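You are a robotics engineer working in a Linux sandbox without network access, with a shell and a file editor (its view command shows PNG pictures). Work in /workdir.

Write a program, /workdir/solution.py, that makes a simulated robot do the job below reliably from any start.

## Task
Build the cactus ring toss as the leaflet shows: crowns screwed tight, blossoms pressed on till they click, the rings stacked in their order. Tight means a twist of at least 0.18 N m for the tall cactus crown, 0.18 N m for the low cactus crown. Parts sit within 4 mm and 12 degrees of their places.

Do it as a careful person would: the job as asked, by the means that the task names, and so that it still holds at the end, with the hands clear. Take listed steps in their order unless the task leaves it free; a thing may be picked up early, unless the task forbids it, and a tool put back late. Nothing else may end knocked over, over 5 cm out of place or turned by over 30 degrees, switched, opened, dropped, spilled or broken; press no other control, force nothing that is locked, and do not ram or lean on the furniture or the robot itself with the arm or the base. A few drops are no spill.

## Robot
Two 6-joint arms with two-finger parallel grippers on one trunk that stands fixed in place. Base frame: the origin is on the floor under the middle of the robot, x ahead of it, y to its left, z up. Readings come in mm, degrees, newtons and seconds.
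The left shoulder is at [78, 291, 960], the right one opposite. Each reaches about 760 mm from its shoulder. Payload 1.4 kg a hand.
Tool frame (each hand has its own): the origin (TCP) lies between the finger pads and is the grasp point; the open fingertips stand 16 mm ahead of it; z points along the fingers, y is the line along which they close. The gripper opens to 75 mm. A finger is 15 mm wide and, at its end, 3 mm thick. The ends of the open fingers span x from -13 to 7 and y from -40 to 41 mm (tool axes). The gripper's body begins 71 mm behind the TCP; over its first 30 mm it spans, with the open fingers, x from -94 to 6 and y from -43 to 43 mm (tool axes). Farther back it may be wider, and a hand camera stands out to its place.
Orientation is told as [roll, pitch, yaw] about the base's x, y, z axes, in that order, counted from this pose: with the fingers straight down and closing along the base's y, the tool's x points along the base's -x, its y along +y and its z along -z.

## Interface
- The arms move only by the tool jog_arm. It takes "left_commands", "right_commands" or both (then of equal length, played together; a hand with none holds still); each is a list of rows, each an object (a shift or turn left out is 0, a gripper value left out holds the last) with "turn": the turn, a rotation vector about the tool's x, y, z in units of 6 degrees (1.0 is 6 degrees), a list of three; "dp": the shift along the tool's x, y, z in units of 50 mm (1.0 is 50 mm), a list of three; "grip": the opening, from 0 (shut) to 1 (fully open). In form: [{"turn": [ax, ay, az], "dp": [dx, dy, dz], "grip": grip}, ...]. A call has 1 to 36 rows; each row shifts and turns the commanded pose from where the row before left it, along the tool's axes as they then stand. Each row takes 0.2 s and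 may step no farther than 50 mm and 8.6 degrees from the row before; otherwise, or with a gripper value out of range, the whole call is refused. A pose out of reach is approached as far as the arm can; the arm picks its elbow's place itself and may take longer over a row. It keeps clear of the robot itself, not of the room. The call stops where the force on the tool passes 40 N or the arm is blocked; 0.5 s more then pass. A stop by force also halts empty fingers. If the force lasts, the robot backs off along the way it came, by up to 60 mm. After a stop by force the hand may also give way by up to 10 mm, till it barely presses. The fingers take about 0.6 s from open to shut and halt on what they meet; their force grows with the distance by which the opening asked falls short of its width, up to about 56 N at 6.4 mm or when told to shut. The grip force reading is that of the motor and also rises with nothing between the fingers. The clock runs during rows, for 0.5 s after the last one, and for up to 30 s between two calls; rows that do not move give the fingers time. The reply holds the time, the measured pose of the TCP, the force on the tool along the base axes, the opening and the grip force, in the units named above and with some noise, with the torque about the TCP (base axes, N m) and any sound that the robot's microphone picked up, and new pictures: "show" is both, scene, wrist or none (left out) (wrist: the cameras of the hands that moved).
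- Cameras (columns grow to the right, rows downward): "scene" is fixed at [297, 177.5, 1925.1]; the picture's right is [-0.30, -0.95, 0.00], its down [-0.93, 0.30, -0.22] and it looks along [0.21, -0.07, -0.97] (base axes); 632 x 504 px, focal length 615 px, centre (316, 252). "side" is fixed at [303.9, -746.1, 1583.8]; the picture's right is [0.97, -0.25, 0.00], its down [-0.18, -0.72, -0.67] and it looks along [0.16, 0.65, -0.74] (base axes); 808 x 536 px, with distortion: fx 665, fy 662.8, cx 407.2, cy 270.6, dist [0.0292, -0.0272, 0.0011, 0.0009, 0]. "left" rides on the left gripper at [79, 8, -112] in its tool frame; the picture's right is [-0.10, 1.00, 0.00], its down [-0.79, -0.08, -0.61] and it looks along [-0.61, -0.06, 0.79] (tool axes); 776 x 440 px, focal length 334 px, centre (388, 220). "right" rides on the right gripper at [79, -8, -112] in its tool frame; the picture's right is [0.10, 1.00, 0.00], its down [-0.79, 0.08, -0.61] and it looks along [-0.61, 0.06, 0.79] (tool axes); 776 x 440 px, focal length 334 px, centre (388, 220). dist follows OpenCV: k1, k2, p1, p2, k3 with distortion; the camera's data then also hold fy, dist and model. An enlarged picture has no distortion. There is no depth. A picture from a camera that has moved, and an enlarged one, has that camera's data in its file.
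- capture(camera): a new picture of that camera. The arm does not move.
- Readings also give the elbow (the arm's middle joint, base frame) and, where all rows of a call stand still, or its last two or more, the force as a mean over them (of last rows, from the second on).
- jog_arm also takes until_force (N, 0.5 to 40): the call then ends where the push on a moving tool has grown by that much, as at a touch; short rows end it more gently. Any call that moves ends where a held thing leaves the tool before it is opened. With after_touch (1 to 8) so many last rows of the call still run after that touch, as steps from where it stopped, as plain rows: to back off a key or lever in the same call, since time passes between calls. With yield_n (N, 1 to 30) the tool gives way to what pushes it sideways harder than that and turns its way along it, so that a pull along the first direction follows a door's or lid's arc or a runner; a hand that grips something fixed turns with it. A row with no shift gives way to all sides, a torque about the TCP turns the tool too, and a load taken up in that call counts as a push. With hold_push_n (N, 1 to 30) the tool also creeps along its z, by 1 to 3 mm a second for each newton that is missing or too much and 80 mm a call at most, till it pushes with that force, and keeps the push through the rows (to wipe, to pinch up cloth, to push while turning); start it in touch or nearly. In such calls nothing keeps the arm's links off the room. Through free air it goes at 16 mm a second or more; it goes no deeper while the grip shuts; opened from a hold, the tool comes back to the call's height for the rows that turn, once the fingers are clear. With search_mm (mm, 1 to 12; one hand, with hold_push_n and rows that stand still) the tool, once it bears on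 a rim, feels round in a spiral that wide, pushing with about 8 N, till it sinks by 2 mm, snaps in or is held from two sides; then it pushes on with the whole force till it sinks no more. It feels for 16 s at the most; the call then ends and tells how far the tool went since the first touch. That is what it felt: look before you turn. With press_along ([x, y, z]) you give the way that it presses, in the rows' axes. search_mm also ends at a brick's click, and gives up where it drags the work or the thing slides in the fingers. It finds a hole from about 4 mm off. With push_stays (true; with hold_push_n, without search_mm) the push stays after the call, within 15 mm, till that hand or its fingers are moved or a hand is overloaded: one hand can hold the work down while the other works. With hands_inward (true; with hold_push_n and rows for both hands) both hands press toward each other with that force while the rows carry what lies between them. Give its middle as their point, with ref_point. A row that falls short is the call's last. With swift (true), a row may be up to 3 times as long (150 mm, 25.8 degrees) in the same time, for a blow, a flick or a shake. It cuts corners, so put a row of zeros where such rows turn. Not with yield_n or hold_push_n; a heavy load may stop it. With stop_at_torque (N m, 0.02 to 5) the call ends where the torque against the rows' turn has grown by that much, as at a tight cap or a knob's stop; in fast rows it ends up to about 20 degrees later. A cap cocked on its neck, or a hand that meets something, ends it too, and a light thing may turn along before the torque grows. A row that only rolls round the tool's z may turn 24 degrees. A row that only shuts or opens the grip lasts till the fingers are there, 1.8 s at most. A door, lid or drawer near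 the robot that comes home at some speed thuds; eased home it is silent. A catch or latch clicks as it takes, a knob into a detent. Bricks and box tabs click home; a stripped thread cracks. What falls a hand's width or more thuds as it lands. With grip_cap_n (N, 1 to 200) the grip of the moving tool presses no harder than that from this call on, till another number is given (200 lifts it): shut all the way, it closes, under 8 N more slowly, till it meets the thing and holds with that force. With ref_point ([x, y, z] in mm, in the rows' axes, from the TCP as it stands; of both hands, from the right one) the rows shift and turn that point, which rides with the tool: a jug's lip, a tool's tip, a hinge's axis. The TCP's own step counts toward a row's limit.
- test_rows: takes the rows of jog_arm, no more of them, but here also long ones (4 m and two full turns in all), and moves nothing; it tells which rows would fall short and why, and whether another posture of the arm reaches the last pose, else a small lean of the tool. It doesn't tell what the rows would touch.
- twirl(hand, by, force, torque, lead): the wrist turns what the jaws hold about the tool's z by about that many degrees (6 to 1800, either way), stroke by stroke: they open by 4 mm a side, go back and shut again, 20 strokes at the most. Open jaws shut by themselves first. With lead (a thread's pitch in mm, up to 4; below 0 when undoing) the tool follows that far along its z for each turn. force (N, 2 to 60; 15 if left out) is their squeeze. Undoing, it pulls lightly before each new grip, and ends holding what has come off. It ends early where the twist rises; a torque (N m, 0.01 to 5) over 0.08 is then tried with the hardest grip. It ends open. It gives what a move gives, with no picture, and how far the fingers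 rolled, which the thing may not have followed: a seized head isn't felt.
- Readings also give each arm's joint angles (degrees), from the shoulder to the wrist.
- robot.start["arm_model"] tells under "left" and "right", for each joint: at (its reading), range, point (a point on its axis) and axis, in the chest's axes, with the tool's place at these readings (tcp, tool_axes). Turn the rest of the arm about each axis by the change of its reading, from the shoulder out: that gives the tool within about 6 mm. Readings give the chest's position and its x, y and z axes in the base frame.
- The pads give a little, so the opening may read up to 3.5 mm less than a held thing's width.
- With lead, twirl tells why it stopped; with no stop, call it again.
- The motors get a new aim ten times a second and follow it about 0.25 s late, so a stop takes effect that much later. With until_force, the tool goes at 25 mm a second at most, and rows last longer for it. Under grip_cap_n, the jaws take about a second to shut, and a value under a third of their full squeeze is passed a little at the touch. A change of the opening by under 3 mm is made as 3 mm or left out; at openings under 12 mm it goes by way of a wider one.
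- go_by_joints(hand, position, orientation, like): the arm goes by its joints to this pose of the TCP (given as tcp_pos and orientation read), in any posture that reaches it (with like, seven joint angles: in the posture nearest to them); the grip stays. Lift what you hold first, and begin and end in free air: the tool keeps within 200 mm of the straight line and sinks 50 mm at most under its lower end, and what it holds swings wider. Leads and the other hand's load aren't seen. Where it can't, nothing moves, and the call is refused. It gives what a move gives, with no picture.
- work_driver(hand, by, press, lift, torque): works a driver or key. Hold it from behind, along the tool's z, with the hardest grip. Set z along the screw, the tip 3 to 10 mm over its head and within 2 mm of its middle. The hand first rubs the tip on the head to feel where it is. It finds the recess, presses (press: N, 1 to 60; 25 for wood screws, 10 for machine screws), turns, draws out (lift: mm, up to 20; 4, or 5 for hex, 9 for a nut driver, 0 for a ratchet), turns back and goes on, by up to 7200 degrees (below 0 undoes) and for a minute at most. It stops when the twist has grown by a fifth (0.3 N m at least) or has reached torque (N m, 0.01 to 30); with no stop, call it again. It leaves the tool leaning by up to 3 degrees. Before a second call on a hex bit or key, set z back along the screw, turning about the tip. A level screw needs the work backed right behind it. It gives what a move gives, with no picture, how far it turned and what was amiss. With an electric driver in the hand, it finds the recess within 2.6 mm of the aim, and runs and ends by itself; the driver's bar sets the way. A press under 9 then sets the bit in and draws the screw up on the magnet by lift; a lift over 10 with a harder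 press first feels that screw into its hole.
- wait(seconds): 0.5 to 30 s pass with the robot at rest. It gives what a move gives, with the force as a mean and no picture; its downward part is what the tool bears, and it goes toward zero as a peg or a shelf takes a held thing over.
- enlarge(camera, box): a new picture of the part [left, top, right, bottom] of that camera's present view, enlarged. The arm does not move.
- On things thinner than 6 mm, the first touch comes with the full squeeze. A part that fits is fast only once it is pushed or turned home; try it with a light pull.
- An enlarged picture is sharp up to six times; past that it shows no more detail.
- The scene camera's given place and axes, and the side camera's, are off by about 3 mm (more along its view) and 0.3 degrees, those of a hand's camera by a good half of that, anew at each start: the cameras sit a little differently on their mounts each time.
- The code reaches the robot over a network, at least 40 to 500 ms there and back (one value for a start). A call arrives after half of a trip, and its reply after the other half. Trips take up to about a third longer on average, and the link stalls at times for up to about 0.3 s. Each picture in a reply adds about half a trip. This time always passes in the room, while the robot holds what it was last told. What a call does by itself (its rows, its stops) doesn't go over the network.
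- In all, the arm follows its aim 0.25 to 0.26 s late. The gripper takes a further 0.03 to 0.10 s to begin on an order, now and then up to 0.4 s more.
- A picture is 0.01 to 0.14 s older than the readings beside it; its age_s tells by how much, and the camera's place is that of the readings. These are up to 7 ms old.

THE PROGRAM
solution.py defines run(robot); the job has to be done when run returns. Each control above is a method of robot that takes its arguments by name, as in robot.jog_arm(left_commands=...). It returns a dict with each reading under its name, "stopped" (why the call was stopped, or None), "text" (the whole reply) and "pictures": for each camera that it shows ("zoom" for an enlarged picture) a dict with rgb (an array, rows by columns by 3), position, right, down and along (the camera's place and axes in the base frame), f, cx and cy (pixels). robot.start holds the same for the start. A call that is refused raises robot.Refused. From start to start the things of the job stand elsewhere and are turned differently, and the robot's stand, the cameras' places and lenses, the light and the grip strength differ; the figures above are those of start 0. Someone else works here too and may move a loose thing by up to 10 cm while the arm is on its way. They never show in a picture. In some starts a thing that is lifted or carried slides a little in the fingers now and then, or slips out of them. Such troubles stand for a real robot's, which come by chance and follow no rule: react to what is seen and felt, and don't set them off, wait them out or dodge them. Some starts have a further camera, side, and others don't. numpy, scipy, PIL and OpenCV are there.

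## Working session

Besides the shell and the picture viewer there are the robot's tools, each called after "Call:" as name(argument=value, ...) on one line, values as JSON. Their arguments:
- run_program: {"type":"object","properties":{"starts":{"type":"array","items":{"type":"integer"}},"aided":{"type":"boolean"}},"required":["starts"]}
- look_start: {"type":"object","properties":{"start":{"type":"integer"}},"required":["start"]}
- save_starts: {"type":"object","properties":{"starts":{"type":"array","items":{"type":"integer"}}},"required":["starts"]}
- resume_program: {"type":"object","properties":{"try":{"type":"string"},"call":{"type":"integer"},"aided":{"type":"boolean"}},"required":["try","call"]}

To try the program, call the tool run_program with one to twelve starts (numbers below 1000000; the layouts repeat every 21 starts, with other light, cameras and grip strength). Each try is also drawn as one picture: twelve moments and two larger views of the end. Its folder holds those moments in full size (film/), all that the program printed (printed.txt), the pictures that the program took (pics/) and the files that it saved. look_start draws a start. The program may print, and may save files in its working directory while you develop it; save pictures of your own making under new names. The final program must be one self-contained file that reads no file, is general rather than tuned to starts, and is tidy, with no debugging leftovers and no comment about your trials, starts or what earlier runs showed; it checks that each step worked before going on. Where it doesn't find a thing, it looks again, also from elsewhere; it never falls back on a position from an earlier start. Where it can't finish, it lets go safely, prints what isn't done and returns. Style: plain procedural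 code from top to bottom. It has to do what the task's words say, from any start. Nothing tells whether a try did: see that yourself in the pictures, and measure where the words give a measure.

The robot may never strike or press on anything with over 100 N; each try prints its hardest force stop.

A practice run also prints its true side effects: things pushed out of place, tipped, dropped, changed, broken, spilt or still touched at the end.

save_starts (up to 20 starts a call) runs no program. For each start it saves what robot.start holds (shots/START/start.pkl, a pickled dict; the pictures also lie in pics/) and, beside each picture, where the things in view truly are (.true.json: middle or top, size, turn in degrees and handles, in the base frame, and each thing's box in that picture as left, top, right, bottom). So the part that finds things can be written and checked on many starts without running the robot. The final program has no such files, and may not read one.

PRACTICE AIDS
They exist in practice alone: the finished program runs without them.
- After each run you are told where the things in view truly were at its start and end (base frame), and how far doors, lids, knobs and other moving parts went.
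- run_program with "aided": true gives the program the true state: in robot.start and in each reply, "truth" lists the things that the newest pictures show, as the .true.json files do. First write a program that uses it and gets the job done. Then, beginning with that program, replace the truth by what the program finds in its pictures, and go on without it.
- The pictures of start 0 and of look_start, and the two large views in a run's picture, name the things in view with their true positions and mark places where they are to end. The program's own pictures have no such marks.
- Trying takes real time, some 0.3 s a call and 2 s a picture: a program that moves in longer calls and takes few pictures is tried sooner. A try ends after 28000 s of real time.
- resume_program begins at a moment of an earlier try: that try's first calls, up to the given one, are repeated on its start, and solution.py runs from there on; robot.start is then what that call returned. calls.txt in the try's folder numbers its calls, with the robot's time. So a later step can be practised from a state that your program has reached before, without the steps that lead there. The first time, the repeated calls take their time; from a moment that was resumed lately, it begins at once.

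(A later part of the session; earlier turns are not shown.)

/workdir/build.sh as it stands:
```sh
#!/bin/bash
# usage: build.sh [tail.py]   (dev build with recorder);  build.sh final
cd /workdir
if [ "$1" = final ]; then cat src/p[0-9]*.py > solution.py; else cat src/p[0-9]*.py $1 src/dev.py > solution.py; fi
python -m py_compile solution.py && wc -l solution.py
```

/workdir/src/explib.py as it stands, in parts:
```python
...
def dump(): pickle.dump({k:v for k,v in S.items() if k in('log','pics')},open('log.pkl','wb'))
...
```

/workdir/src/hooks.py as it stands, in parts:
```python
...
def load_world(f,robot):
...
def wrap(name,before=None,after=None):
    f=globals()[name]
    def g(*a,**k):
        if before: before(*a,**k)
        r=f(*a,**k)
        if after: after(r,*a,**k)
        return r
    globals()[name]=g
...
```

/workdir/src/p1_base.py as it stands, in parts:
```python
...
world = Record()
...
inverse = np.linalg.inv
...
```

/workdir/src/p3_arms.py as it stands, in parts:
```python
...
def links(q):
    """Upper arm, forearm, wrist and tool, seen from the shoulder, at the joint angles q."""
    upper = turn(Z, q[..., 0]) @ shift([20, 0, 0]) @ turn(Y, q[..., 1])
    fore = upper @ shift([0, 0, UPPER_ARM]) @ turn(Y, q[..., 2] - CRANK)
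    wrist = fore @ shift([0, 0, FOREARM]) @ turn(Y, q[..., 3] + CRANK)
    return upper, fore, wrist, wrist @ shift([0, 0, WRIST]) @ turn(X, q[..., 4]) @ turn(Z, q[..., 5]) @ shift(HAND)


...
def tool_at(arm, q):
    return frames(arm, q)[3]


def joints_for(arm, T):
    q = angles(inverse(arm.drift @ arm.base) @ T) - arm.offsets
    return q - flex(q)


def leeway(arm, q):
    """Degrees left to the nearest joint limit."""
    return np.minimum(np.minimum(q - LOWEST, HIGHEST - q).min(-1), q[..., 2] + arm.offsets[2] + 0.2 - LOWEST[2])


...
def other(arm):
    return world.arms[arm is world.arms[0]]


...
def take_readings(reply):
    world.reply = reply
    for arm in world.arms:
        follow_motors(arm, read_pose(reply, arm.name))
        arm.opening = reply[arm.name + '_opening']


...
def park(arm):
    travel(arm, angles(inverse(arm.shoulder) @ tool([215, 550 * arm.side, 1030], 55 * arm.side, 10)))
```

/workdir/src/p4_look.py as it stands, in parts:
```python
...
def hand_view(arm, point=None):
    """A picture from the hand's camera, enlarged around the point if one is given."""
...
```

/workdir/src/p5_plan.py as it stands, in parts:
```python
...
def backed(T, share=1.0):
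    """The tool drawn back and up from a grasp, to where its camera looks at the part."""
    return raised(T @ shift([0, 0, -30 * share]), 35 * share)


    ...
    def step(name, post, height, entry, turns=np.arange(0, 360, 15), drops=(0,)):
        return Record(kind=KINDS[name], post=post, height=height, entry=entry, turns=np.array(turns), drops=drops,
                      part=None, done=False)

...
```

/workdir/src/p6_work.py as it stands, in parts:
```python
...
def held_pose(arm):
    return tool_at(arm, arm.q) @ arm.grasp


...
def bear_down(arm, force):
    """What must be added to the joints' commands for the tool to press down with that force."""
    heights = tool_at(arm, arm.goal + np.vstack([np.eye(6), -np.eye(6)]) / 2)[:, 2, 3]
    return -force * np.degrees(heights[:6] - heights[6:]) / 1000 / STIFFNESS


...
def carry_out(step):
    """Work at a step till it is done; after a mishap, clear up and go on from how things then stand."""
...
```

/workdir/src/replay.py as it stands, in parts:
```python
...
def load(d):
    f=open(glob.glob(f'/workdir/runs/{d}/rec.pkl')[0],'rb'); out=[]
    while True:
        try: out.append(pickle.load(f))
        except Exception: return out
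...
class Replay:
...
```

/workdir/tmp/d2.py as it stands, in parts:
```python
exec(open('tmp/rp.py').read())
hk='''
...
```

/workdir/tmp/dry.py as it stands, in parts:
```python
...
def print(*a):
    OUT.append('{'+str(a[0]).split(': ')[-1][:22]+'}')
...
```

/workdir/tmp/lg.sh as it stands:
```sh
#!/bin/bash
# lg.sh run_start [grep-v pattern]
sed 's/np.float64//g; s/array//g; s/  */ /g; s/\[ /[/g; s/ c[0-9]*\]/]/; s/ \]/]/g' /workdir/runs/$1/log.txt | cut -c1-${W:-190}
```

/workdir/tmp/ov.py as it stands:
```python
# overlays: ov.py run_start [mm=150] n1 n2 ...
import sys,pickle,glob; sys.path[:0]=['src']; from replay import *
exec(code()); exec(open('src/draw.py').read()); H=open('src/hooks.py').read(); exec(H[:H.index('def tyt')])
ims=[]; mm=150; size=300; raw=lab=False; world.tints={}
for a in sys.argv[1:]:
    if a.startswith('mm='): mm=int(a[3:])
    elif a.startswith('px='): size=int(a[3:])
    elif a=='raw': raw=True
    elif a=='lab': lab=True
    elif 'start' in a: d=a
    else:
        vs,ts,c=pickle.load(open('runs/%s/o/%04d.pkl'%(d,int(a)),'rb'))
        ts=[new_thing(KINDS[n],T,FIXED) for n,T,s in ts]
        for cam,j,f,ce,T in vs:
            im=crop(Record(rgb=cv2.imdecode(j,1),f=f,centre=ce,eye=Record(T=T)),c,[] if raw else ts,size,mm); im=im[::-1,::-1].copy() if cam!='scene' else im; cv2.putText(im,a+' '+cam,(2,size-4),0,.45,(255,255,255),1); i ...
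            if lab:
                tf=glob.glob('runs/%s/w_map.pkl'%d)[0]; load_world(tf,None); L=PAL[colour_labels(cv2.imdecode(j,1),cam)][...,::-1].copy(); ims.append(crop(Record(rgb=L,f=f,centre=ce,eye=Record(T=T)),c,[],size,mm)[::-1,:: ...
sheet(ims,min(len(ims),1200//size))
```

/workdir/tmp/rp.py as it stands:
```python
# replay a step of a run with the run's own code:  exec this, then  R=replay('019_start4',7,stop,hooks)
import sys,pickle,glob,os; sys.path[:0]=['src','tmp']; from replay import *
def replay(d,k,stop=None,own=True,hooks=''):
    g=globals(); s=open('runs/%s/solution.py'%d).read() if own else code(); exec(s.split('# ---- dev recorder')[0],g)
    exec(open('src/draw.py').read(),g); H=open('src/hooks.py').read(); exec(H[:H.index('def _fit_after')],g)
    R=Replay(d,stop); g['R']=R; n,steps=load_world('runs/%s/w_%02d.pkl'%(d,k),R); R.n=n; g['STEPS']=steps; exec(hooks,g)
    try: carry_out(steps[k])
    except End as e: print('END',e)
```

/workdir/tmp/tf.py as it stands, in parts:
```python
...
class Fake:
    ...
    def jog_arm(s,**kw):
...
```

```bash
cd /workdir; for s in 3 10 4; do echo == $s; tmp/lg.sh 020_start$s | head -90; done
```

```text
== 3
[20 t10] survey 18 things 18 board (([611.3, 42.9]), (84.5)) [('rack', (0.66)), ('cactus arm', (0.78)), ('cactus arm', (0.54)), ('cactus arm', (0.54)), ('cactus arm', (0.71))]
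[50 t89] BEARINGS table 731.8 (([-0.4, 0.3, -0.2, 1.8, -0.9, -1.2]), ([4.4, -2.6, 6.9, -0.2, -1.1, 0.])) (([-0.2, 0.1, -1. , 5.4, -0.8, -2.7]), ([16.1, -4.6, 5. , -0.2, -0.5, 0.]))
[50 t89] STEP 0 long trunk
[51 t89] survey 1 things 17 board (([611.4, 35.2]), (-95.6)) []
[52 t89] hole [455.1 100.8 751.8] 30.0 yaw 11.6
[53 t89] hole [359. 33.4 751.8] -22.8 yaw -28.0
[53 t89] take left long trunk [455.1 100.8 751.8] y-3 t47 s0 -> GOAL [621.7 140.2 767.8] y-21 t48 s-0 cost 4.8
[56 t126] fit eyes [0.5 -0.8 1.7 -0.1 0.2 0.1] long trunk 0.95
[60 t135] held 32.9
[65 t147] fit eyes [1.4 -1.8 0.3 -0.1 -0.1 -0.] [-0.1 1.4 0.3 0. -0. -0.] long trunk 0.95
[65 t147] sight slip [-0.2 0.2 -0.9 0.2 -2.3 0.3] part-board [-105.7 -0.2 166.9] up [-1.9 0.9] ['0.00', '0.00']
[65 t147] long trunk: the board is not where it was
[69 t160] fit eyes [0.5 -1.7 1.2 -0.1 0.1 0.] long trunk 0.98
[69 t160] sight slip [0.5 0.2 -2. 0.2 -1.8 0.3] part-board [-73.3 -162.7 44.7] up [-1.2 -0.3] 
[75 t174] survey 1 things 17 board (([611.4, 35.2]), (-95.6)) []
[76 t174] hole [462.8 120.3 751.8] -1.0 yaw -3.6
[77 t174] hole [358.9 33.4 751.8] -1.5 yaw -27.6
[77 t174] take left long trunk [462.8 120.3 751.8] y-18 t46 s0 -> GOAL [621.7 140.2 767.8] y-21 t48 s-0 cost 5.2
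[80 t182] fit eyes [-0.1 -1. 2.3 -0. 0.3 0.1] long trunk 0.94
[87 t193] held 33.1
[92 t205] fit eyes [0.8 -1.6 0.8 -0. -0.1 -0.] [0.5 1.5 -0.4 0.1 -0.1 -0.] long trunk 0.95
[92 t205] sight slip [-1.6 0.3 -0.6 -0.5 0.2 1.] part-board [-105.2 0.1 168.5] up [-0. -1.] ['0.00', '0.00']
[92 t205] long trunk: the board is not where it was
[96 t218] fit eyes [0.7 -1.5 1.4 -0.1 0.1 0.] long trunk 0.96
[96 t218] sight slip [0.6 0.3 -2.6 0.4 -2.9 0.2] part-board [-73.1 -161.8 45.9] up [-2.2 0.5] 
[102 t232] survey 1 things 17 board (([611.4, 35.2]), (-95.6)) []
[103 t232] hole [462.9 118.7 751.8] -9.7 yaw -4.2
[104 t232] hole [358.9 33.5 751.8] -1.7 yaw -27.7
[104 t232] take left long trunk [462.9 118.7 751.8] y-19 t52 s-0 -> GOAL [621.7 140.2 756.8] y-21 t54 s-0 cost 5.2
[107 t241] fit eyes [0.3 -1. 2.8 -0.1 0.3 0.] long trunk 0.94
[111 t249] held 32.9
[116 t261] fit eyes [-0.3 -1.1 1.5 -0. -0.1 -0.] [0.6 1.2 -0.3 0.1 -0.1 -0.] long trunk 0.95
[116 t261] sight slip [-0.2 -0.1 0.7 0.3 -1.6 0.7] part-board [-106.5 -3. 166.3] up [-1.5 0.4] ['0.00', '0.00']
[116 t261] long trunk: the board is not where it was
[119 t277] END 0FAIL!!!
== 10
[19 t10] survey 17 things 17 board (([523.7, 16.1]), (89.8)) [('board', (0.75)), ('short trunk', (0.63)), ('cactus arm', (0.79)), ('tall crown', (0.8)), ('barrel', (0.76)), ('white ring', (0
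[49 t93] BEARINGS table 725.8 (([0.3, 1. , -0.4, -0. , 2. , 1.9]), ([-8.7, -1.1, 5.1, 0.1, -1.5, 0.])) (([-0.3, 0.1, -0.4, 1.1, 0.1, 0.9]), ([-8.7, -4.4, 3.6, -0.1, -1. , 0.]))
[49 t93] STEP 6 tall crown
[51 t93] survey 2 things 17 board (([526. , 13.2]), (-90.3)) [('cactus arm', (0.51))]
[52 t93] take right tall crown [354. -176.1 742.5] y-9 t18 s-0 -> stage [283. 168.8 742.4] y84 t18 s0 cost 7.1
[55 t134] fit eyes [-1.1 0.4 0.6 -0.1 0.1 -0.] tall crown 0.94
[59 t143] held 33.5
[61 t148] fit eyes [0.4 -0.1 0.1 0.1 0.1 -0.1] tall crown 0.75
[61 t148] sight slip [-0.1 -0.4 -0.3 0. 2. -0.1] part-board [-151.4 -244.9 61.8] up [-6. -56.9] 
[70 t166] survey 3 things 17 board (([526. , 13.2]), (-90.3)) [('cactus arm', (0.49))]
[70 t166] take left tall crown [272.9 141.6 742.1] y85 t31 s0 -> GOAL [526.6 118.7 867.3] y-15 t60 s-0 cost 3.8
[74 t179] fit eyes [0.3 -0.5 -0.6 0. 0. 0.] tall crown 0.98
[79 t189] held 32.9
[83 t204] fit eyes [0.6 0.2 1. -0. -0. 0.] [1. 0. 0.4 0. -0.2 -0.2] tall crown 0.94
[83 t204] sight slip [1.5 0.7 -1.7 0.3 1.3 1.] part-board [-105.7 -3.7 165.5] up [1.7 -1.6] ['0.00', '0.00']
[83 t204] tall crown: the board is not where it was
[86 t219] fit eyes [-0.1 -1. -0.4 0. 0. 0.] tall crown 0.97
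[86 t219] sight slip [0.2 0.1 0.5 0.2 1.2 0.6] part-board [-144.5 -265.9 57.8] up [38.1 -42.8] 
[92 t234] survey 1 things 17 board (([526. , 13.2]), (-90.3)) [('cactus arm', (0.49))]
[93 t234] take left tall crown [280. 140. 742.4] y132 t30 s0 -> GOAL [526.6 118.7 867.3] y-15 t60 s-0 cost 4.4
[96 t242] fit eyes [0.4 -0.7 -0.9 -0.1 0. 0.] tall crown 0.96
[100 t252] held 31.9
[104 t266] fit eyes [0.4 0.7 1. -0. -0. 0.] [1.3 -0. 0. 0.1 -0.1 -0.2] tall crown 0.97
[104 t266] sight slip [0.6 0.6 -1.6 0.1 0.9 0.2] part-board [-107.4 -3.6 167.3] up [1.5 -0.8] ['0.00', '0.00']
[104 t266] tall crown: the board is not where it was
[107 t282] fit eyes [0.8 -0.6 -0.8 -0.1 0.1 -0.1] tall crown 0.99
[107 t282] sight slip [0.1 -0.1 -0.1 0.4 -0. -0.1] part-board [-137.9 -270.8 58.1] up [52.5 -23.1] 
[113 t295] survey 1 things 17 board (([526. , 13.2]), (-90.4)) [('cactus arm', (0.49))]
[114 t295] take left tall crown [280. 140. 742.4] y156 t18 s0 -> GOAL [526.6 118.7 867.3] y-15 t72 s-0 cost 4.1
[117 t303] fit eyes [0.8 -0.4 -0.3 -0.1 -0. 0.] tall crown 0.97
[121 t312] held 32.7
[125 t325] fit eyes [0.8 0.5 0.1 0. 0. 0.] [0.9 -0.4 0.5 0. -0.2 -0.2] tall crown 0.91
[125 t325] sight slip [-0.2 0.6 -0.9 0.7 1.4 -0.1] part-board [-105.7 -1.5 166.3] up [2. -0.6] ['0.00', '0.00']
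[125 t325] tall crown: the board is not where it was
[127 t340] END 6FAIL!!!
== 4
[15 t7] survey 13 things 17 board (([695.5, 103.5]), (-90.1)) []
[45 t84] BEARINGS table 724.2 (([0.8, 0.8, -0.6, -1.4, 2.3, -0.9]), ([4.5, 4.5, 5.3, 0.2, -1.1, 0.])) (([0. , 0.8, -0.4, -0.8, 0.1, 1.2]), ([8.6, -1. , 4. , 0. , -1.4, 0.]))
[45 t84] STEP 7 low crown
[46 t84] survey 1 things 17 board (([700.1, 98.7]), (-89.9)) [('pink blossom', (0.77))]
[47 t84] take right low crown [570.2 -99.1 740.6] y74 t30 s0 -> stage [428.5 14.8 740.7] y60 t30 s0 cost 7.8
[50 t118] fit eyes [-0.6 -0.3 0.3 -0.1 0. -0.] low crown 0.90
[55 t128] held 33.6
[57 t132] fit eyes [-1.7 -1. -0.1 0. 0.1 -0.] low crown 0.55
[57 t132] sight slip [-0.2 -1.2 -0.4 0.3 1.2 0.4] part-board [84.8 -273. 62.3] up [-28.9 -49.5] 
[64 t147] survey 2 things 17 board (([700.1, 98.6]), (-89.9)) [('pink blossom', (0.77))]
[64 t147] take left low crown [420.6 -5.4 740.3] y61 t25 s-0 -> GOAL [700.2 83.7 817.7] y-15 t66 s-0 cost 4.3
[68 t161] fit eyes [-0.1 -3.1 -0.1 -0.2 -0.1 0.] low crown 0.96
[74 t172] held 33.0
[79 t189] fit eyes [1.9 -0.1 0.6 -0.1 -0.1 0.1] [-0.1 0.5 -0.6 -0. -0. -0.1] low crown 0.95
[79 t189] sight slip [0.5 -0.8 -3.5 -1.5 4.1 2.3] part-board [14.1 -0.1 121.9] up [3.3 -3.9] ['0.00', '0.91']
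[82 t192] fit eyes [2.1 -1.4 -0.8 -0.1 -0. 0.1] [-0.5 0.5 -0. -0.1 -0.1 -0.1] low crown 0.96
[82 t192] sight slip [-1.9 0.1 -0.7 -1.4 -2.5 1.9] part-board [16.4 0.4 108.6] up [-2.7 -1.6] ['0.00', '0.93']
[89 t202] lower to 92.5 False lag [0.8 -0. 4.8 0.2 0.1 -0.2] F [-9.5, 3.5, 4.3]
[91 t202] fit eyes [1.8 -0.9 0.8 -0.1 -0.2 0.] [-0.3 0.8 -0.1 -0.1 -0.1 -0.1] low crown 0.96
[91 t202] sight slip [1.7 0.2 0.3 -1.1 2.1 0.7] part-board [14.9 -0.4 97.] up [1.7 -1.8] ['0.00', '0.90']
[95 t207] fit eyes [2. -0.2 0.3 -0.1 0. -0.] [-0.4 -0.2 -0.3 -0. -0.1 -0.] board 0.95
[95 t207] seated low crown [-0.4 -0. 0.1 0.4 0.4 0.1] 0.92
[98 t223] survey 1 things 17 board (([699.9, 98.9]), (-89.9)) [('pink blossom', (0.77))]
[98 t223] strokes left y15 t60 s0 70.0
[103 t239] fit eyes [1.1 -0.9 1.3 -0.1 -0.1 -0.] [-0.1 0.9 0.4 0. 0.1 -0.] board 0.90
[108 t254] stroke 70.0 16 twist 0.07 board -90.1 z [(95.0)]
[112 t266] stroke 70.0 16 twist 0.12 board -90.1 z [(95.0)]
[116 t277] stroke 70.0 16 twist 0.15 board -90.1 z [(95.0)]
[120 t288] stroke 70.0 16 twist 0.13 board -90.1 z [(95.0)]
[124 t300] stroke 70.0 16 twist 0.07 board -90.1 z [(95.0)]
[126 t300] fit eyes [1. -0.9 1.2 -0.1 -0. -0.1] [-0.3 0.6 -0.3 0. -0. 0.1] board 0.84
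[131 t313] stroke 70.0 16 twist 0.11 board -90.0 z [(93.4)]
[135 t324] stroke 70.0 16 twist 0.09 board -90.0 z [(93.4)]
[139 t334] stroke 70.0 16 twist 0.09 board -90.0 z [(93.4)]
[143 t346] stroke 70.0 16 twist 0.1 board -90.0 z [(93.4)]
[147 t357] stroke 70.0 16 twist 0.07 board -90.0 z [(93.4)]
[149 t357] fit eyes [1.2 -0.8 1.2 -0.2 -0. -0.2] [-0.5 0.6 -0.4 0. -0. 0.1] board 0.84
[154 t369] stroke 70.0 16 twist 0.1 board -90.0 z [(92.3)]
[158 t381] stroke 70.0 16 twist 0.1 board -90.0 z [(92.3)]
[162 t391] stroke 70.0 16 twist 0.11 board -90.0 z [(92.3)]
[166 t403] stroke 70.0 16 twist 0.09 board -90.0 z [(92.3)]
[170 t414] stroke 70.0 16 twist 0.05 board -90.0 z [(92.3)]
[172 t414] fit eyes [1.3 -1.1 1.6 -0.1 0. -0.1] [-0.8 0.8 0.2 -0. -0. 0.1] board 0.83
[177 t426] stroke 70.0 16 twist 0.26 board -90.0 z [(91.3)]
[179 t426] fit eyes [1.4 -1.1 1.3 -0.1 0. -0.1] [-0.9 0.9 0.2 -0. -0. 0.2] board 0.83
[184 t436] stroke 12 24 twist 0.21 board -90.0 z [(91.1)]
[186 t436] fit eyes [1.2 -0.8 1.4 -0.1 0. -0.2] [-0.7 0.7 -0.1 0. -0. 0.2] board 0.84
[191 t446] stroke 12 28 twist 0.36 board -90.0 z [(91.2)]
[193 t449] STEP 9 yellow blossom
[196 t463] survey 1 things 17 board (([700.3, 97.6]), (-89.8)) [('pink blossom', (0.77))]
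[197 t463] take left yellow blossom [599. -27.3 730.6] y-70 t48 s-0 -> GOAL [700.3 82.7 848.2] y-15 t48 s-0 cost 4.6
[201 t474] fit eyes [1.1 -0.1 0.2 -0.2 0.1 0.1] yellow blossom 0.86
[201 t474] yellow blossom: a pose is out of reach
[205 t485] survey 1 things 17 board (([700.4, 97.6]), (-89.8)) [('pink blossom', (0.77))]
[206 t485] take left yellow blossom [599.4 -27.3 729.4] y-70 t47 s-0 -> GOAL [700.4 82.7 848.2] y-15 t48 s-0 cost 5.9
[210 t496] fit eyes [1.3 0.4 0.6 -0.2 0.1 0.1] yellow blossom 0.86
[217 t507] held 23.0
[221 t520] fit eyes [1.8 0.8 1.2 -0. 0.1 0.1] [0.6 0.4 -2.2 0.2 -0. -0.] yellow blossom 0.88
[221 t520] sight slip [3.4 -1. -1. -0.1 8.6 -1.7] part-board [15.4 -6.3 144.8] up [8.5 -1.2] ['0.00', '0.94']
[224 t524] fit eyes [1.5 -1. 0.3 -0.1 0. -0.1] [0.2 0.8 -1.1 0.1 -0.1 -0.] yellow blossom 0.85
[224 t524] sight slip [-0.4 0. 0.6 -1.7 1.1 1.2] part-board [19. -2.2 131.4] up [0.4 -1.7] ['0.00', '0.94']
[231 t533] lower to 123.0 True lag [0.1 0.1 4. -0.3 -0.6 -0.3] F [-0.3, 0.4, 3.6]
[233 t533] fit eyes [1.4 -0.9 1.1 -0.1 -0.1 -0.2] [-0.3 0.3 -0.5 0.1 -0. -0.] yellow blossom 0.87
[233 t533] sight slip [-0.2 0.1 -0.5 -0.1 -1.1 0.2] part-board [15. -0.3 128.] up [-2. 0.6] ['0.00', '0.93']
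[241 t566] felt [-0.6 -0.6 -1.1 -0.1 -0.6 -0.5]
[243 t568] lower to 123.0 False lag [-0.6 -0.6 5.3 -0.2 -0.7 -0.5] F [3.2, -1.3, 4.3]
[245 t568] fit eyes [2.1 -0.6 1. -0.1 -0. -0.1] [-0.4 0.8 -0.9 0.1 -0.1 0.] yellow blossom 0.76
[245 t568] sight slip [-0. -0.2 -0.1 -0.3 -2.2 -1.5] part-board [15.3 -0.1 127.6] up [-2.3 1.9] ['0.00', '0.94']
[255 t603] felt [-0.3 -0.3 -1.8 -0.2 -0.7 -0.2]
[257 t605] lower to 123.0 True lag [0.1 -0.4 3.7 -0.3 -1. -0.2] F [1.0, -0.2, 4.8]
[259 t605] fit eyes [1.9 -0.5 1.4 -0. -0.1 -0.] [-0.2 1. -0.9 0.1 -0.1 0.1] yellow blossom 0.87
[259 t605] sight slip [0.2 0. 0.3 0.7 0.9 -0.8] part-board [15.3 0. 126.4] up [0.2 0.9] ['0.00', '0.92']
[263 t610] SAYS ['stops so far: 1', 'stopped in row 4 (left hand): the arm was blocked; the commanded pose is now the measured one']
[263 t612] yellow blossom: stopped in row 4 (left hand): the arm was blocked; the commanded pose is now the measured one
[264 t612] SAYS ['stops so far: 1']
[265 t614] SAYS ['stops so far: 1']
[266 t616] SAYS ['stops so far: 1']
[267 t623] SAYS ['stops so far: 1']
[268 t631] survey 1 things 17 board (([700.6, 97.5]), (-89.9)) [('pink blossom', (0.77))]
[269 t631] take left yellow blossom [699.1 82.3 855.5] y14 t72 s-1 -> GOAL [700.6 82.6 848.2] y-15 t72 s-0 cost 6.0
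[270 t631] SAYS ['stops so far: 1']
[271 t633] SAYS ['stops so far: 1']
[272 t641] fit eyes [1.7 0.2 0.2 -0.2 -0.1 -0.1] yellow blossom 0.96
[273 t641] SAYS ['stops so far: 1']
[274 t644] SAYS ['stops so far: 1']
[275 t646] SAYS ['stops so far: 1']
[276 t647] SAYS ['stops so far: 1']
[277 t648] SAYS ['stops so far: 1']
[277 t650] held 23.4
[278 t650] SAYS ['stops so far: 1']
```

```bash
cd /workdir; python tmp/ov.py lab mm=200 020_start3 65 020_start10 83
```

```text
(no output)
```

View /workdir/tmp/a.png

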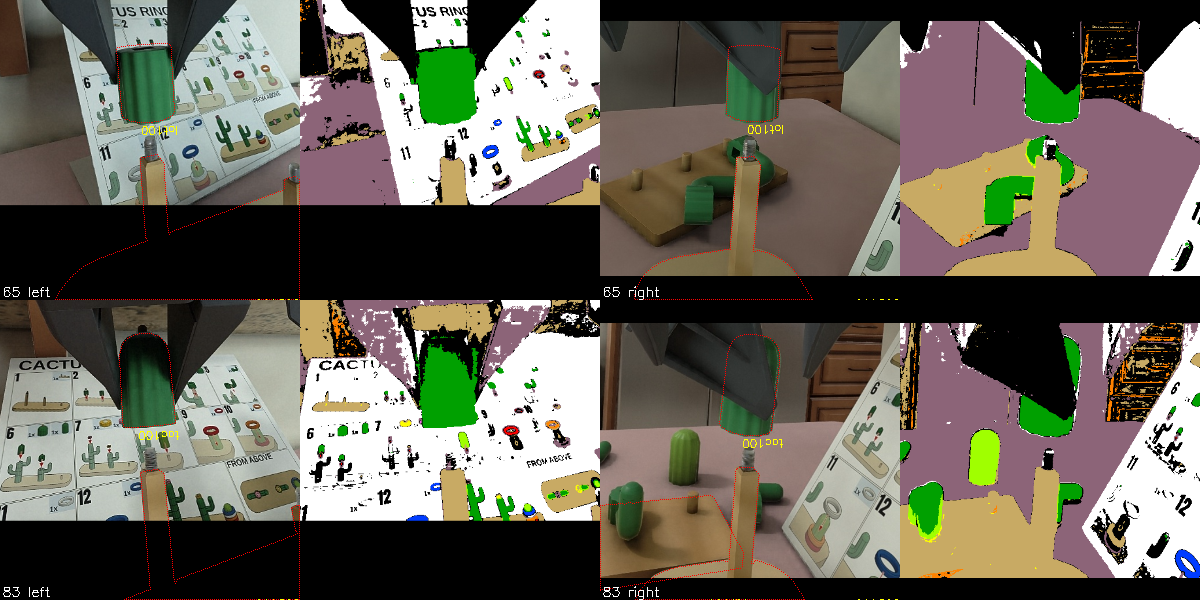

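```bash
cd /workdir; python tmp/ov.py mm=90 px=400 020_start3 65 020_start10 83 020_start4 91
```

```text
(no output)
```

View /workdir/tmp/a.png

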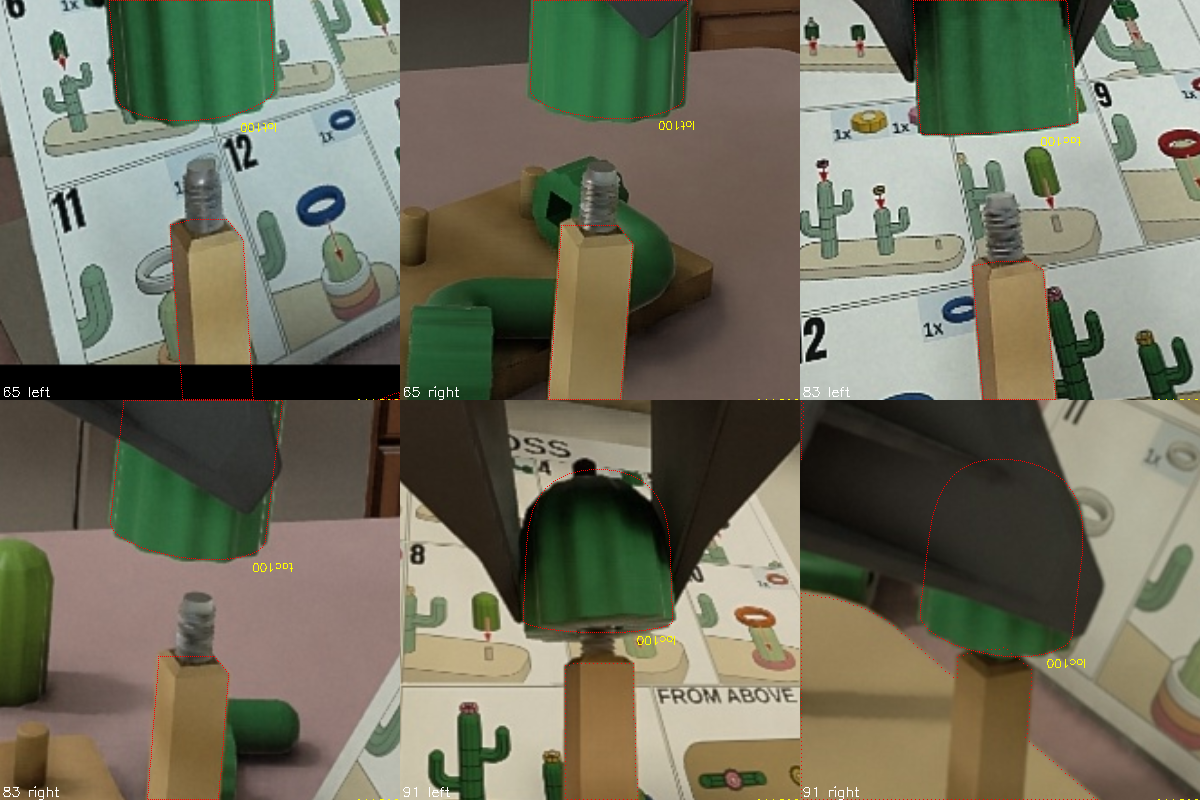

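```bash
cd /workdir; tmp/lg.sh 020_start4 | grep -v "stops so far: 1'\]" | tail -n +88 | head -40; cat src/replay.py; python - <<'E'
import pickle,numpy as np
f=open('runs/020_start4/rec.pkl','rb'); L=[]
while True:
    try: L.append(pickle.load(f))
    except EOFError: break
for i in range(259,266):
    n,kw,r=L[i]
    if n=='jog_arm':
        rows=kw['left_commands']; print(i,len(rows),np.round(np.sum([x.get('dp',[0,0,0]) for x in rows],0)*50,1),np.round(np.sum([x.get('turn',[0,0,0]) for x in rows],0)*6,1),r['left_tcp_pos'],r['left_orientation'],r['left_ft_force'],r['left_ft_torque'],r['stopped'])
print(L[263][2]['text'])
E
```

```text
[306 t708] fit eyes [2.4 -0.8 0.7 -0.2 -0.1 -0.] [0.4 0.5 -0.1 0. -0.1 -0.1] yellow blossom 0.84
[306 t708] sight slip [0.5 0.3 -0.2 -0.5 -0.6 -1.2] part-board [15.7 1.2 126.9] up [-1. 1.3] ['0.00', '0.93']
[309 t712] SAYS ['stops so far: 2', 'stopped in row 4 (left hand): the arm was blocked; the commanded pose is now the measured one']
[309 t714] yellow blossom: stopped in row 4 (left hand): the arm was blocked; the commanded pose is now the measured one
[310 t714] SAYS ['stops so far: 2']
[311 t722] SAYS ['stops so far: 2']
[312 t723] SAYS ['stops so far: 2']
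[312 t731] Traceback (most recent call last):
 File "solution.py", line 1911, in run
 try: _run(_Rec(robot))
 ~~~~^^^^^^^^^^^^^
 File "solution.py", line 1880, in run
 park(arm)
 ~~~~^^^^^
 File "solution.py", line 1007, in park
 travel(arm, angles(inverse(arm.shoulder) @ tool([215, 550 * arm.side, 1030], 55 * arm.side, 10)))
 ~~~~~~^^^^^^^^^^^^^^^^^^^^^^^^^^^^^^^^^^^^^^^^^^^^^^^^^^^^^^^^^^^^^^^^^^^^^^^^^^^^^^^^^^^^^^^^^^^
 File "solution.py", line 1003, in travel
 raise Trouble('the %s arm did not get where it was sent' % arm.name)
<run_path>.Trouble: the right arm did not get where it was sent

[312 t731] END 7 9FAIL!!!
import pickle,sys,glob,time,numpy as np,cv2
np.set_printoptions(precision=1,suppress=True,linewidth=220)
def load(d):
    f=open(glob.glob(f'/workdir/runs/{d}/rec.pkl')[0],'rb'); out=[]
    while True:
        try: out.append(pickle.load(f))
        except Exception: return out
def unpack(r):
    r=dict(r)
    if r.get('pictures'): r['pictures']={k:{**p,'rgb':cv2.imdecode(p['rgb'],1)} for k,p in r['pictures'].items()}
    return r
class End(BaseException): pass
class Replay:
    class Refused(Exception): pass
    def __init__(s,d,stop=None): s.L=load(d); s.start=unpack(s.L[0][2]); s.n=0; s.stop=stop or len(s.L)-1
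    def __getattr__(s,name):
        def call(**kw):
            if s.n>=s.stop: raise End('stop at %d'%s.n)
            s.n+=1
            if s.L[s.n][0]!=name: raise End('diverged at %d: %s vs %s'%(s.n,name,s.L[s.n][0]))
            if 'refused' in s.L[s.n][2]: raise s.Refused(s.L[s.n][2]['refused'])
            return unpack(s.L[s.n][2])
        return call
def code(): return ''.join(open(f).read() for f in sorted(glob.glob('/workdir/src/p[0-9]*.py')))
260 3 [-18.7  -2.5 -10.6] [-0.8 -2.5  1.1] [682.9, 78.0, 861.4] [4.7, -55.2, -21.7] [2.5, -1.3, 0.0] [-0.03, 0.05, -0.01] None
261 4 [45.6  0.7 11.6] [ 0.4  6.4 -0.1] [683.0, 80.6, 858.4] [4.7, -55.1, -21.7] [-5.4, 1.3, 5.1] [-0.02, -0.07, 0.09] None
262 4 [38.4 -1.5  9. ] [0.2 5.6 0.4] [681.5, 78.4, 857.2] [4.8, -54.9, -21.9] [-0.7, -0.3, 8.5] [-0.02, 0.11, -0.07] None
263 4 [37.6 -1.5  9.7] [0.2 5.6 0.4] [685.1, 78.2, 860.9] [5.0, -56.0, -21.9] [0.7, -1.0, 4.0] [0.03, -0.03, 0.04] stopped in row 4 (left hand): the arm was blocked; the commanded pose is now the measured one
264 1 [0 0 0] [0 0 0] [683.4, 78.9, 858.4] [4.8, -55.6, -21.9] [0.5, -1.3, 0.5] [0.02, -0.07, 0.06] None
265 10 [-30.7   2.7 -56.1] [ 0.1  0.8 -0.2] [656.9, 87.5, 904.1] [4.6, -53.8, -21.7] [6.0, -1.5, -0.8] [-0.01, -0.07, 0.01] None
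t: 612.5
left_tcp_pos: [685.1, 78.2, 860.9]
left_orientation: [5.0, -56.0, -21.9]
left_ft_force: [0.7, -1.0, 4.0]
left_ft_torque: [0.03, -0.03, 0.04]
left_opening: 22.7
left_gripper_force: 30.9
left_joint angles: [20.6, 58.6, 0.0, 60.4, 5.0, 93.9, -0.8]
left_elbow: [290.2, 214.1, 1098.1]
right_tcp_pos: [585.4, -57.0, 962.3]
right_orientation: [-0.4, -48.2, 58.3]
right_ft_force: [0.6, 0.3, 0.2]
right_ft_torque: [-0.01, -0.03, 0.0]
right_opening: 48.6
right_gripper_force: 0.0
right_joint angles: [19.0, 43.4, 0.0, 58.1, 37.4, 62.2, -28.5]
right_elbow: [249.9, -235.0, 1152.0]
left joints allow a turn about the tool's z of: [120.0, -120.0]
chest position: [-0.2, 0.1, 959.9]
chest axes: [[1.0, 0.0, 0.0003], [0.0, 1.0, 0.0], [-0.0003, 0.0, 1.0]]
stops so far: 1
stopped in row 4 (left hand): the arm was blocked; the commanded pose is now the measured one
```

```bash
cd /workdir; sed -n 255,266p runs/020_start4/calls.txt | cut -c1-150
cat > src/t_resume.py <<'E'


def run(robot):
    import json, sys, shutil, glob
    sys.path.insert(0, '/workdir/src'); import replay as rp
    cfg = json.load(open('/workdir/tmp/resume.json'))
    R = rp.Replay(cfg['dir'], cfg['call']); live = robot.r
    class Switch:
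        def __getattr__(s, name): return getattr(R if R.n < R.stop else live, name)
    robot.r = Switch(); robot.start = R.start; world.robot = robot
    for f in glob.glob('/workdir/runs/%s/w_*.pkl' % cfg['dir']): shutil.copy(f, '.')
    n, steps = load_world('w_%02d.pkl' % cfg['steps'][0], robot)
    robot.f = open('rec.pkl', 'wb')
    for item in R.L[:n + 1]: _pk.dump(item, robot.f)
    R.n = robot.n = n
    global STEPS
    STEPS = steps
    if cfg.get('hook'): exec(open('/workdir/' + cfg['hook']).read(), globals())
    for k in cfg['steps']:
        carry_out(steps[k])
        if not steps[k].done:
            break
    for arm in world.arms:
        park(arm)
PATIENCE = 2
E
cat > tmp/h_press.py <<'E'
def _st(arm,tag):
    r=world.reply; print('   ',tag,r[arm.name+'_tcp_pos'],r[arm.name+'_orientation'],'F',r[arm.name+'_ft_force'],r[arm.name+'_ft_torque'],r['stopped'],[l for l in r['text'].split('\n')[17:]])
def press_home(arm):
    down=(tool_at(arm,arm.q)[:3,:3].T@[0,0,-1]).tolist()
    for F in (4,8,11,14,17,20,23,26,30):
        a=links(arm.goal+bear_down(arm,3.0))[3]; step=inverse(links(arm.goal)[3])@a
        rows=[{'turn':(Rotation.from_matrix(step[:3,:3]).as_rotvec(degrees=True)/6/10).tolist()}]*10+[{}]*10
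        take_readings(world.robot.jog_arm(**{arm.name+'_commands':rows},hold_push_n=F,press_along=down)); _st(arm,F)
        if 'click' in world.reply['text'] or world.reply['stopped']: break
    hand_view(other(arm),held_pose(arm)[:3,3])
    raise Exception('done')
E
echo '{"dir":"020_start4","call":259,"steps":[9],"hook":"tmp/h_press.py"}' > tmp/resume.json; ./build.sh src/t_resume.py
```

```text
255 602.8 s jog_arm
256 603.9 s jog_arm
257 605.0 s jog_arm
258 605.2 s capture
259 605.6 s enlarge
260 607.4 s jog_arm
261 609.0 s jog_arm
262 610.5 s jog_arm
263 612.5 s jog_arm
264 613.6 s jog_arm
265 616.3 s jog_arm
266 623.3 s jog_arm
1927 solution.py
```

Call:
resume_program(try="020_start4", call=259)

```text
start 4: the program ran to its end; ended at 633 s after 6 calls; force stops 0; side effects: toss yellow blossom is still touched; picture: runs/021_start4/film.png
truly, at the start (base frame, mm): game board middle [685.0, 97.0, 795.0], turned -90.0 degrees; long trunk piece middle [410.0, 356.0, 740.0], turned 7.0 degrees; cactus arm middle [556.0, 371.0, 746.0], turned 157.0 degrees; short trunk piece middle [486.0, 151.0, 731.0], turned -103.0 degrees; cactus arm middle [787.0, 308.0, 734.0], turned 50.0 degrees; long trunk piece middle [500.0, 89.0, 740.0], turned 59.0 degrees; cactus arm middle [534.0, 191.0, 734.0], turned 159.0 degrees; barrel cactus middle [474.0, 18.0, 752.0], turned 77.0 degrees; toss ring middle [743.0, -220.0, 725.0], turned 161.0 degrees; toss ring middle [456.0, -90.0, 725.0], turned -105.0 degrees; toss ring middle [545.0, -300.0, 725.0], turned -18.0 degrees; toss ring middle [586.0, -186.0, 725.0], turned -24.0 degrees; tall cactus crown middle [404.0, 85.0, 737.0], turned -100.0 degrees; cactus blossom middle [417.0, 271.0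, 727.0], turned -50.0 degrees; low cactus crown middle [556.0, -102.0, 737.0], turned -17.0 degrees; cactus blossom middle [586.0, -27.0, 727.0], turned 175.0 degrees
truly, at the end (base frame, mm): game board middle [712.0, 93.0, 801.0], turned -88.0 degrees; long trunk piece middle [410.0, 356.0, 740.0], turned 7.0 degrees; cactus arm middle [556.0, 371.0, 746.0], turned 157.0 degrees; short trunk piece middle [486.0, 151.0, 731.0], turned -103.0 degrees; cactus arm middle [787.0, 308.0, 734.0], turned 50.0 degrees; long trunk piece middle [500.0, 89.0, 740.0], turned 59.0 degrees; cactus arm middle [534.0, 191.0, 734.0], turned 159.0 degrees; barrel cactus middle [474.0, 18.0, 752.0], turned 77.0 degrees; toss ring middle [743.0, -220.0, 725.0], turned 161.0 degrees; toss ring middle [456.0, -90.0, 725.0], turned -105.0 degrees; toss ring middle [545.0, -300.0, 725.0], turned -18.0 degrees; toss ring middle [586.0, -186.0, 725.0], turned -24.0 degrees; tall cactus crown middle [404.0, 85.0, 737.0], turned -100.0 degrees; cactus blossom middle [417.0, 271.0, 727.0], turned -50.0 degrees; low cactus crown middle [718.0, 79.0, 836.0], turned 150.0 degrees; cactus blossom middle [721.0, 78.0, 857.0], turned -125.0 degrees
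 carry_out
    advance(step)
    ~~~~~~~^^^^^^
  File "solution.py", line 1837, in advance
    put_on(way.arm, step, way.to)
    ~~~~~~^^^^^^^^^^^^^^^^^^^^^^^
  File "solution.py", line 1716, in put_on
    press_home(arm)
    ~~~~~~~~~~^^^^^
  File "<string>", line 11, in press_home
Exception: done

[265 t633 c9] END
```

```bash
cd /workdir; W=400 tmp/lg.sh 021_start4 | grep -A7 "t605.*sight" | cut -c1-400; tail -8 runs/021_start4/calls.txt; ls runs/021_start4 runs/021_start4/pics
```

```text
[259 t605] sight slip [0.2 0. 0.3 0.7 0.9 -0.8] part-board [15.3 0. 126.4] up [0.2 0.9] ['0.00', '0.92']
[261 t618] 4 [684.0, 78.1, 859.2] [5.1, -53.0, -22.1] F [-8.8, 3.0, 6.4] [0.01, 0.12, 0.04] None ['right_joint angles: [19.0, 43.4, 0.0, 58.1, 37.4, 62.1, -28.5]', 'right_elbow: [251.2, -234.1, 1151.9]', "left joints allow a turn about the tool's z of: [110.0, -120.0]", 'chest position: [-0.2, 0.1, 959.9]', 'chest axes: [[1.0, 0.0, 0.0002], [0.0, 1.0, 0.0], [-0.0002, 0.0, 1.0]]']
[262 t623] 8 [696.7, 76.8, 862.6] [6.2, -54.0, -22.6] F [-6.1, 2.0, 7.9] [0.07, 0.17, -0.03] None ['right_joint angles: [19.0, 43.5, 0.0, 58.1, 37.3, 62.1, -28.5]', 'right_elbow: [251.2, -234.1, 1151.9]', "left joints allow a turn about the tool's z of: [120.0, -120.0]", 'chest position: [-0.3, 0.1, 959.9]', 'chest axes: [[1.0, 0.0, 0.0003], [0.0, 1.0, 0.0], [-0.0003, 0.0, 1.0]]']
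[263 t628] 11 [708.5, 75.0, 860.7] [6.4, -54.7, -22.6] F [-2.9, 1.1, 10.5] [-0.06, 0.04, -0.05] None ['right_joint angles: [19.0, 43.5, 0.0, 58.1, 37.3, 62.1, -28.6]', 'right_elbow: [251.2, -234.1, 1151.9]', "left joints allow a turn about the tool's z of: [120.0, -120.0]", 'chest position: [-0.3, 0.1, 959.9]', 'chest axes: [[1.0, 0.0, 0.0003], [0.0, 1.0, 0.0], [-0.0003, 0.0, 1.0]]']
[264 t628] SAYS ['heard: snap', 'stops so far: 1', 'stopped in row 20 (left hand): the arm was blocked; the commanded pose is now the measured one']
[264 t633] 14 [720.9, 74.0, 860.5] [6.8, -56.0, -22.5] F [6.6, -1.4, 1.7] [0.0, 0.06, 0.0] stopped in row 20 (left hand): the arm was blocked; the commanded pose is now the measured one ['right_joint angles: [19.0, 43.5, 0.0, 58.1, 37.3, 62.1, -28.5]', 'right_elbow: [251.2, -234.1, 1151.9]', "left joints allow a turn about the tool's z of: [110.0, -120.0]", 'chest position: [-0.1, 0.1, 959.9]', 'c
[265 t633] Traceback (most recent call last):
 File "solution.py", line 1923, in run
258 605.2 s capture
259 605.6 s enlarge
260 613.6 s jog_arm
261 618.3 s jog_arm
262 623.0 s jog_arm
263 627.7 s jog_arm
264 632.9 s jog_arm
265 633.1 s enlarge
runs/021_start4:
calls.txt
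film
film.png
log.txt
o
pics
printed.txt
rec.pkl
solution.py
w_07.pkl
w_09.pkl
w_map.pkl

runs/021_start4/pics:
300_zoom.json
300_zoom.png
307_zoom.json
307_zoom.png
```

```bash
cd /workdir; python - <<'E'
import sys; sys.path[:0]=['src']; from replay import *
L=load('021_start4'); print([k for k in L[264][2] if not k.startswith(('left','right'))], L[264][2].get('heard'))
L=load('020_start4')
for i in list(range(262,268))+list(range(306,313)):
    n,kw,r=L[i]
    if n=='jog_arm': print(i,[(k[0],len(v)) for k,v in kw.items() if 'comm' in k],r['left_tcp_pos'],r['right_tcp_pos'],r['right_orientation'],r['right_joint angles'],r['right_ft_force'])
E
tmp/lg.sh 020_start4 | grep -v "stops so far: 1'\]" | tail -n +72 | head -17
```

```text
['stopped', 'text', 't', 'chest position', 'chest axes', 'heard', 'stops so far', 'stopped in row 20 (left hand)', 'pictures'] snap
262 [('l', 4)] [681.5, 78.4, 857.2] [585.3, -56.6, 962.1] [-0.4, -48.2, 58.3] [19.0, 43.4, 0.0, 58.1, 37.4, 62.1, -28.5] [-0.6, 0.0, -0.7]
263 [('l', 4)] [685.1, 78.2, 860.9] [585.4, -57.0, 962.3] [-0.4, -48.2, 58.3] [19.0, 43.4, 0.0, 58.1, 37.4, 62.2, -28.5] [0.6, 0.3, 0.2]
264 [('l', 1)] [683.4, 78.9, 858.4] [585.5, -57.0, 962.2] [-0.4, -48.2, 58.3] [19.0, 43.4, 0.0, 58.1, 37.4, 62.1, -28.5] [-0.6, -0.5, -0.8]
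265 [('l', 10)] [656.9, 87.5, 904.1] [585.5, -57.0, 962.2] [-0.4, -48.2, 58.3] [19.0, 43.4, 0.0, 58.1, 37.4, 62.1, -28.5] [0.0, -0.2, -0.1]
266 [('r', 31)] [656.6, 87.4, 904.1] [208.0, -547.0, 1035.5] [-0.3, -10.6, -55.6] [-58.8, 4.6, 0.0, 86.2, 78.6, 89.7, -3.2] [2.3, -3.8, 2.1]
267 [('l', 33)] [217.3, 549.9, 1037.3] [207.6, -546.8, 1035.4] [-0.3, -10.6, -55.6] [-58.8, 4.6, 0.0, 86.3, 78.6, 89.7, -3.1] [1.6, -2.9, 1.5]
307 [('l', 3)] [680.1, 79.8, 856.3] [615.4, -12.2, 944.4] [-0.5, -48.3, 57.9] [22.5, 59.3, 0.0, 33.5, 44.4, 64.9, -25.2] [-2.3, -1.5, 0.0]
308 [('l', 4)] [679.1, 79.8, 853.9] [615.4, -12.2, 944.3] [-0.5, -48.3, 57.9] [22.5, 59.3, 0.0, 33.5, 44.4, 64.9, -25.2] [-2.2, 0.4, 1.4]
309 [('l', 4)] [681.0, 80.0, 856.8] [615.6, -12.7, 944.6] [-0.5, -48.3, 57.8] [22.4, 59.3, 0.0, 33.5, 44.4, 64.9, -25.2] [0.5, -0.1, 0.2]
310 [('l', 36)] [221.9, 550.5, 1034.3] [615.6, -12.6, 944.5] [-0.5, -48.3, 57.8] [22.4, 59.3, 0.0, 33.5, 44.4, 64.9, -25.2] [1.8, -0.1, 0.5]
311 [('l', 1)] [216.0, 549.6, 1035.0] [615.6, -12.6, 944.5] [-0.5, -48.3, 57.8] [22.4, 59.3, 0.0, 33.5, 44.4, 64.9, -25.2] [-0.6, -0.4, 0.5]
312 [('r', 35)] [215.8, 549.5, 1035.0] [203.6, -544.8, 1040.2] [0.0, -10.7, -56.4] [-59.5, 3.8, 0.0, 86.0, 79.6, 89.4, -3.0] [1.5, -1.9, 1.8]
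[259 t605] sight slip [0.2 0. 0.3 0.7 0.9 -0.8] part-board [15.3 0. 126.4] up [0.2 0.9] ['0.00', '0.92']
[263 t610] SAYS ['stops so far: 1', 'stopped in row 4 (left hand): the arm was blocked; the commanded pose is now the measured one']
[263 t612] yellow blossom: stopped in row 4 (left hand): the arm was blocked; the commanded pose is now the measured one
[268 t631] survey 1 things 17 board (([700.6, 97.5]), (-89.9)) [('pink blossom', (0.77))]
[269 t631] take left yellow blossom [699.1 82.3 855.5] y14 t72 s-1 -> GOAL [700.6 82.6 848.2] y-15 t72 s-0 cost 6.0
[272 t641] fit eyes [1.7 0.2 0.2 -0.2 -0.1 -0.1] yellow blossom 0.96
[277 t650] held 23.4
[281 t660] fit eyes [1.8 -0.8 -0.6 -0.2 0.1 -0.] [0.5 0.3 -0.4 0.1 -0.1 -0.1] yellow blossom 0.70
[281 t660] sight slip [-3.2 -1.2 1.8 0.2 -4.5 0.3] part-board [18.2 -1.3 141.] up [-2.7 0.9] ['0.00', '0.91']
[284 t663] fit eyes [1.8 -0.8 0.5 -0.2 -0.1 -0.] [0.3 0.3 -0.2 0. -0.1 -0.2] yellow blossom 0.67
[284 t663] sight slip [0.3 -0. 0.5 -0.8 1.5 -0.] part-board [17.5 -4. 132.9] up [2.3 -0.9] ['0.00', '0.92']
[290 t671] lower to 123.0 False lag [0.8 -0.9 8.6 -0.2 -0.4 -0.2] F [0.5, 0.0, 3.3]
[292 t671] fit eyes [2.3 -1.3 0.7 -0.2 -0.1 -0.] [0.6 0.3 0.1 -0. -0.1 -0.2] yellow blossom 0.71
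[292 t671] sight slip [-0.4 -0. 0.1 -0.9 -1.9 0.5] part-board [16. 1.2 131.6] up [-2.5 0.] ['0.00', '0.92']
[302 t706] felt [1.4 -1.1 -1.2 -0.2 -0.6 -0.1]
[304 t708] lower to 123.0 False lag [1.5 -1.1 5.2 -0.2 -0.7 -0.1] F [1.1, -0.9, 3.0]
[306 t708] fit eyes [2.4 -0.8 0.7 -0.2 -0.1 -0.] [0.4 0.5 -0.1 0. -0.1 -0.1] yellow blossom 0.84
```

```bash
cd /workdir; cat > tmp/x.py <<'E'
exec(open('tmp/rp.py').read())
replay('020_start4',9,202,hooks='''
def _b(arm,poses):
    q=joints_for(arm,poses); print(len(poses),q[0],q[-1],leeway(arm,q)[[0,-1]],arm.offsets)
wrap('joints_along',_b)
wrap('take',lambda w,ab:print('plan',joints_for(w.arm,w.part.T@w.grip),joints_for(w.arm,backed(w.part.T@w.grip)),w.cost,w.arm.drift))
wrap('trust_eye',after=lambda r,arm,v:print(arm.drift))
''')
E
python tmp/x.py
```

```text
plan [-26.3  74.   51.5  17.5  29.6  33.7] [-24.6  63.1  60.2  20.5  30.7  35.3] 4.607968046924567 [[ 1.   0.   0.   0.5]
 [-0.   1.   0.  -1.3]
 [-0.  -0.   1.   1.9]
 [ 0.   0.   0.   1. ]]
[[ 1.  -0.   0.   0. ]
 [ 0.   1.   0.  -2.9]
 [-0.  -0.   1.   1.4]
 [ 0.   0.   0.   1. ]]
8 [-24.6  63.8  59.2  21.3  31.1  36. ] [-24.   88.4  14.1  51.8  39.1  52.4] [39.8 -5.2] [ 0.8  0.8 -0.6 -1.4  2.3 -0.9]
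yellow blossom: a pose is out of reach
1 [-24.6  63.1  60.2  20.5  30.7  35.3] [-24.6  63.1  60.2  20.5  30.7  35.3] [40.9 40.9] [ 0.8  0.8 -0.6 -1.4  2.3 -0.9]
END stop at 202
```

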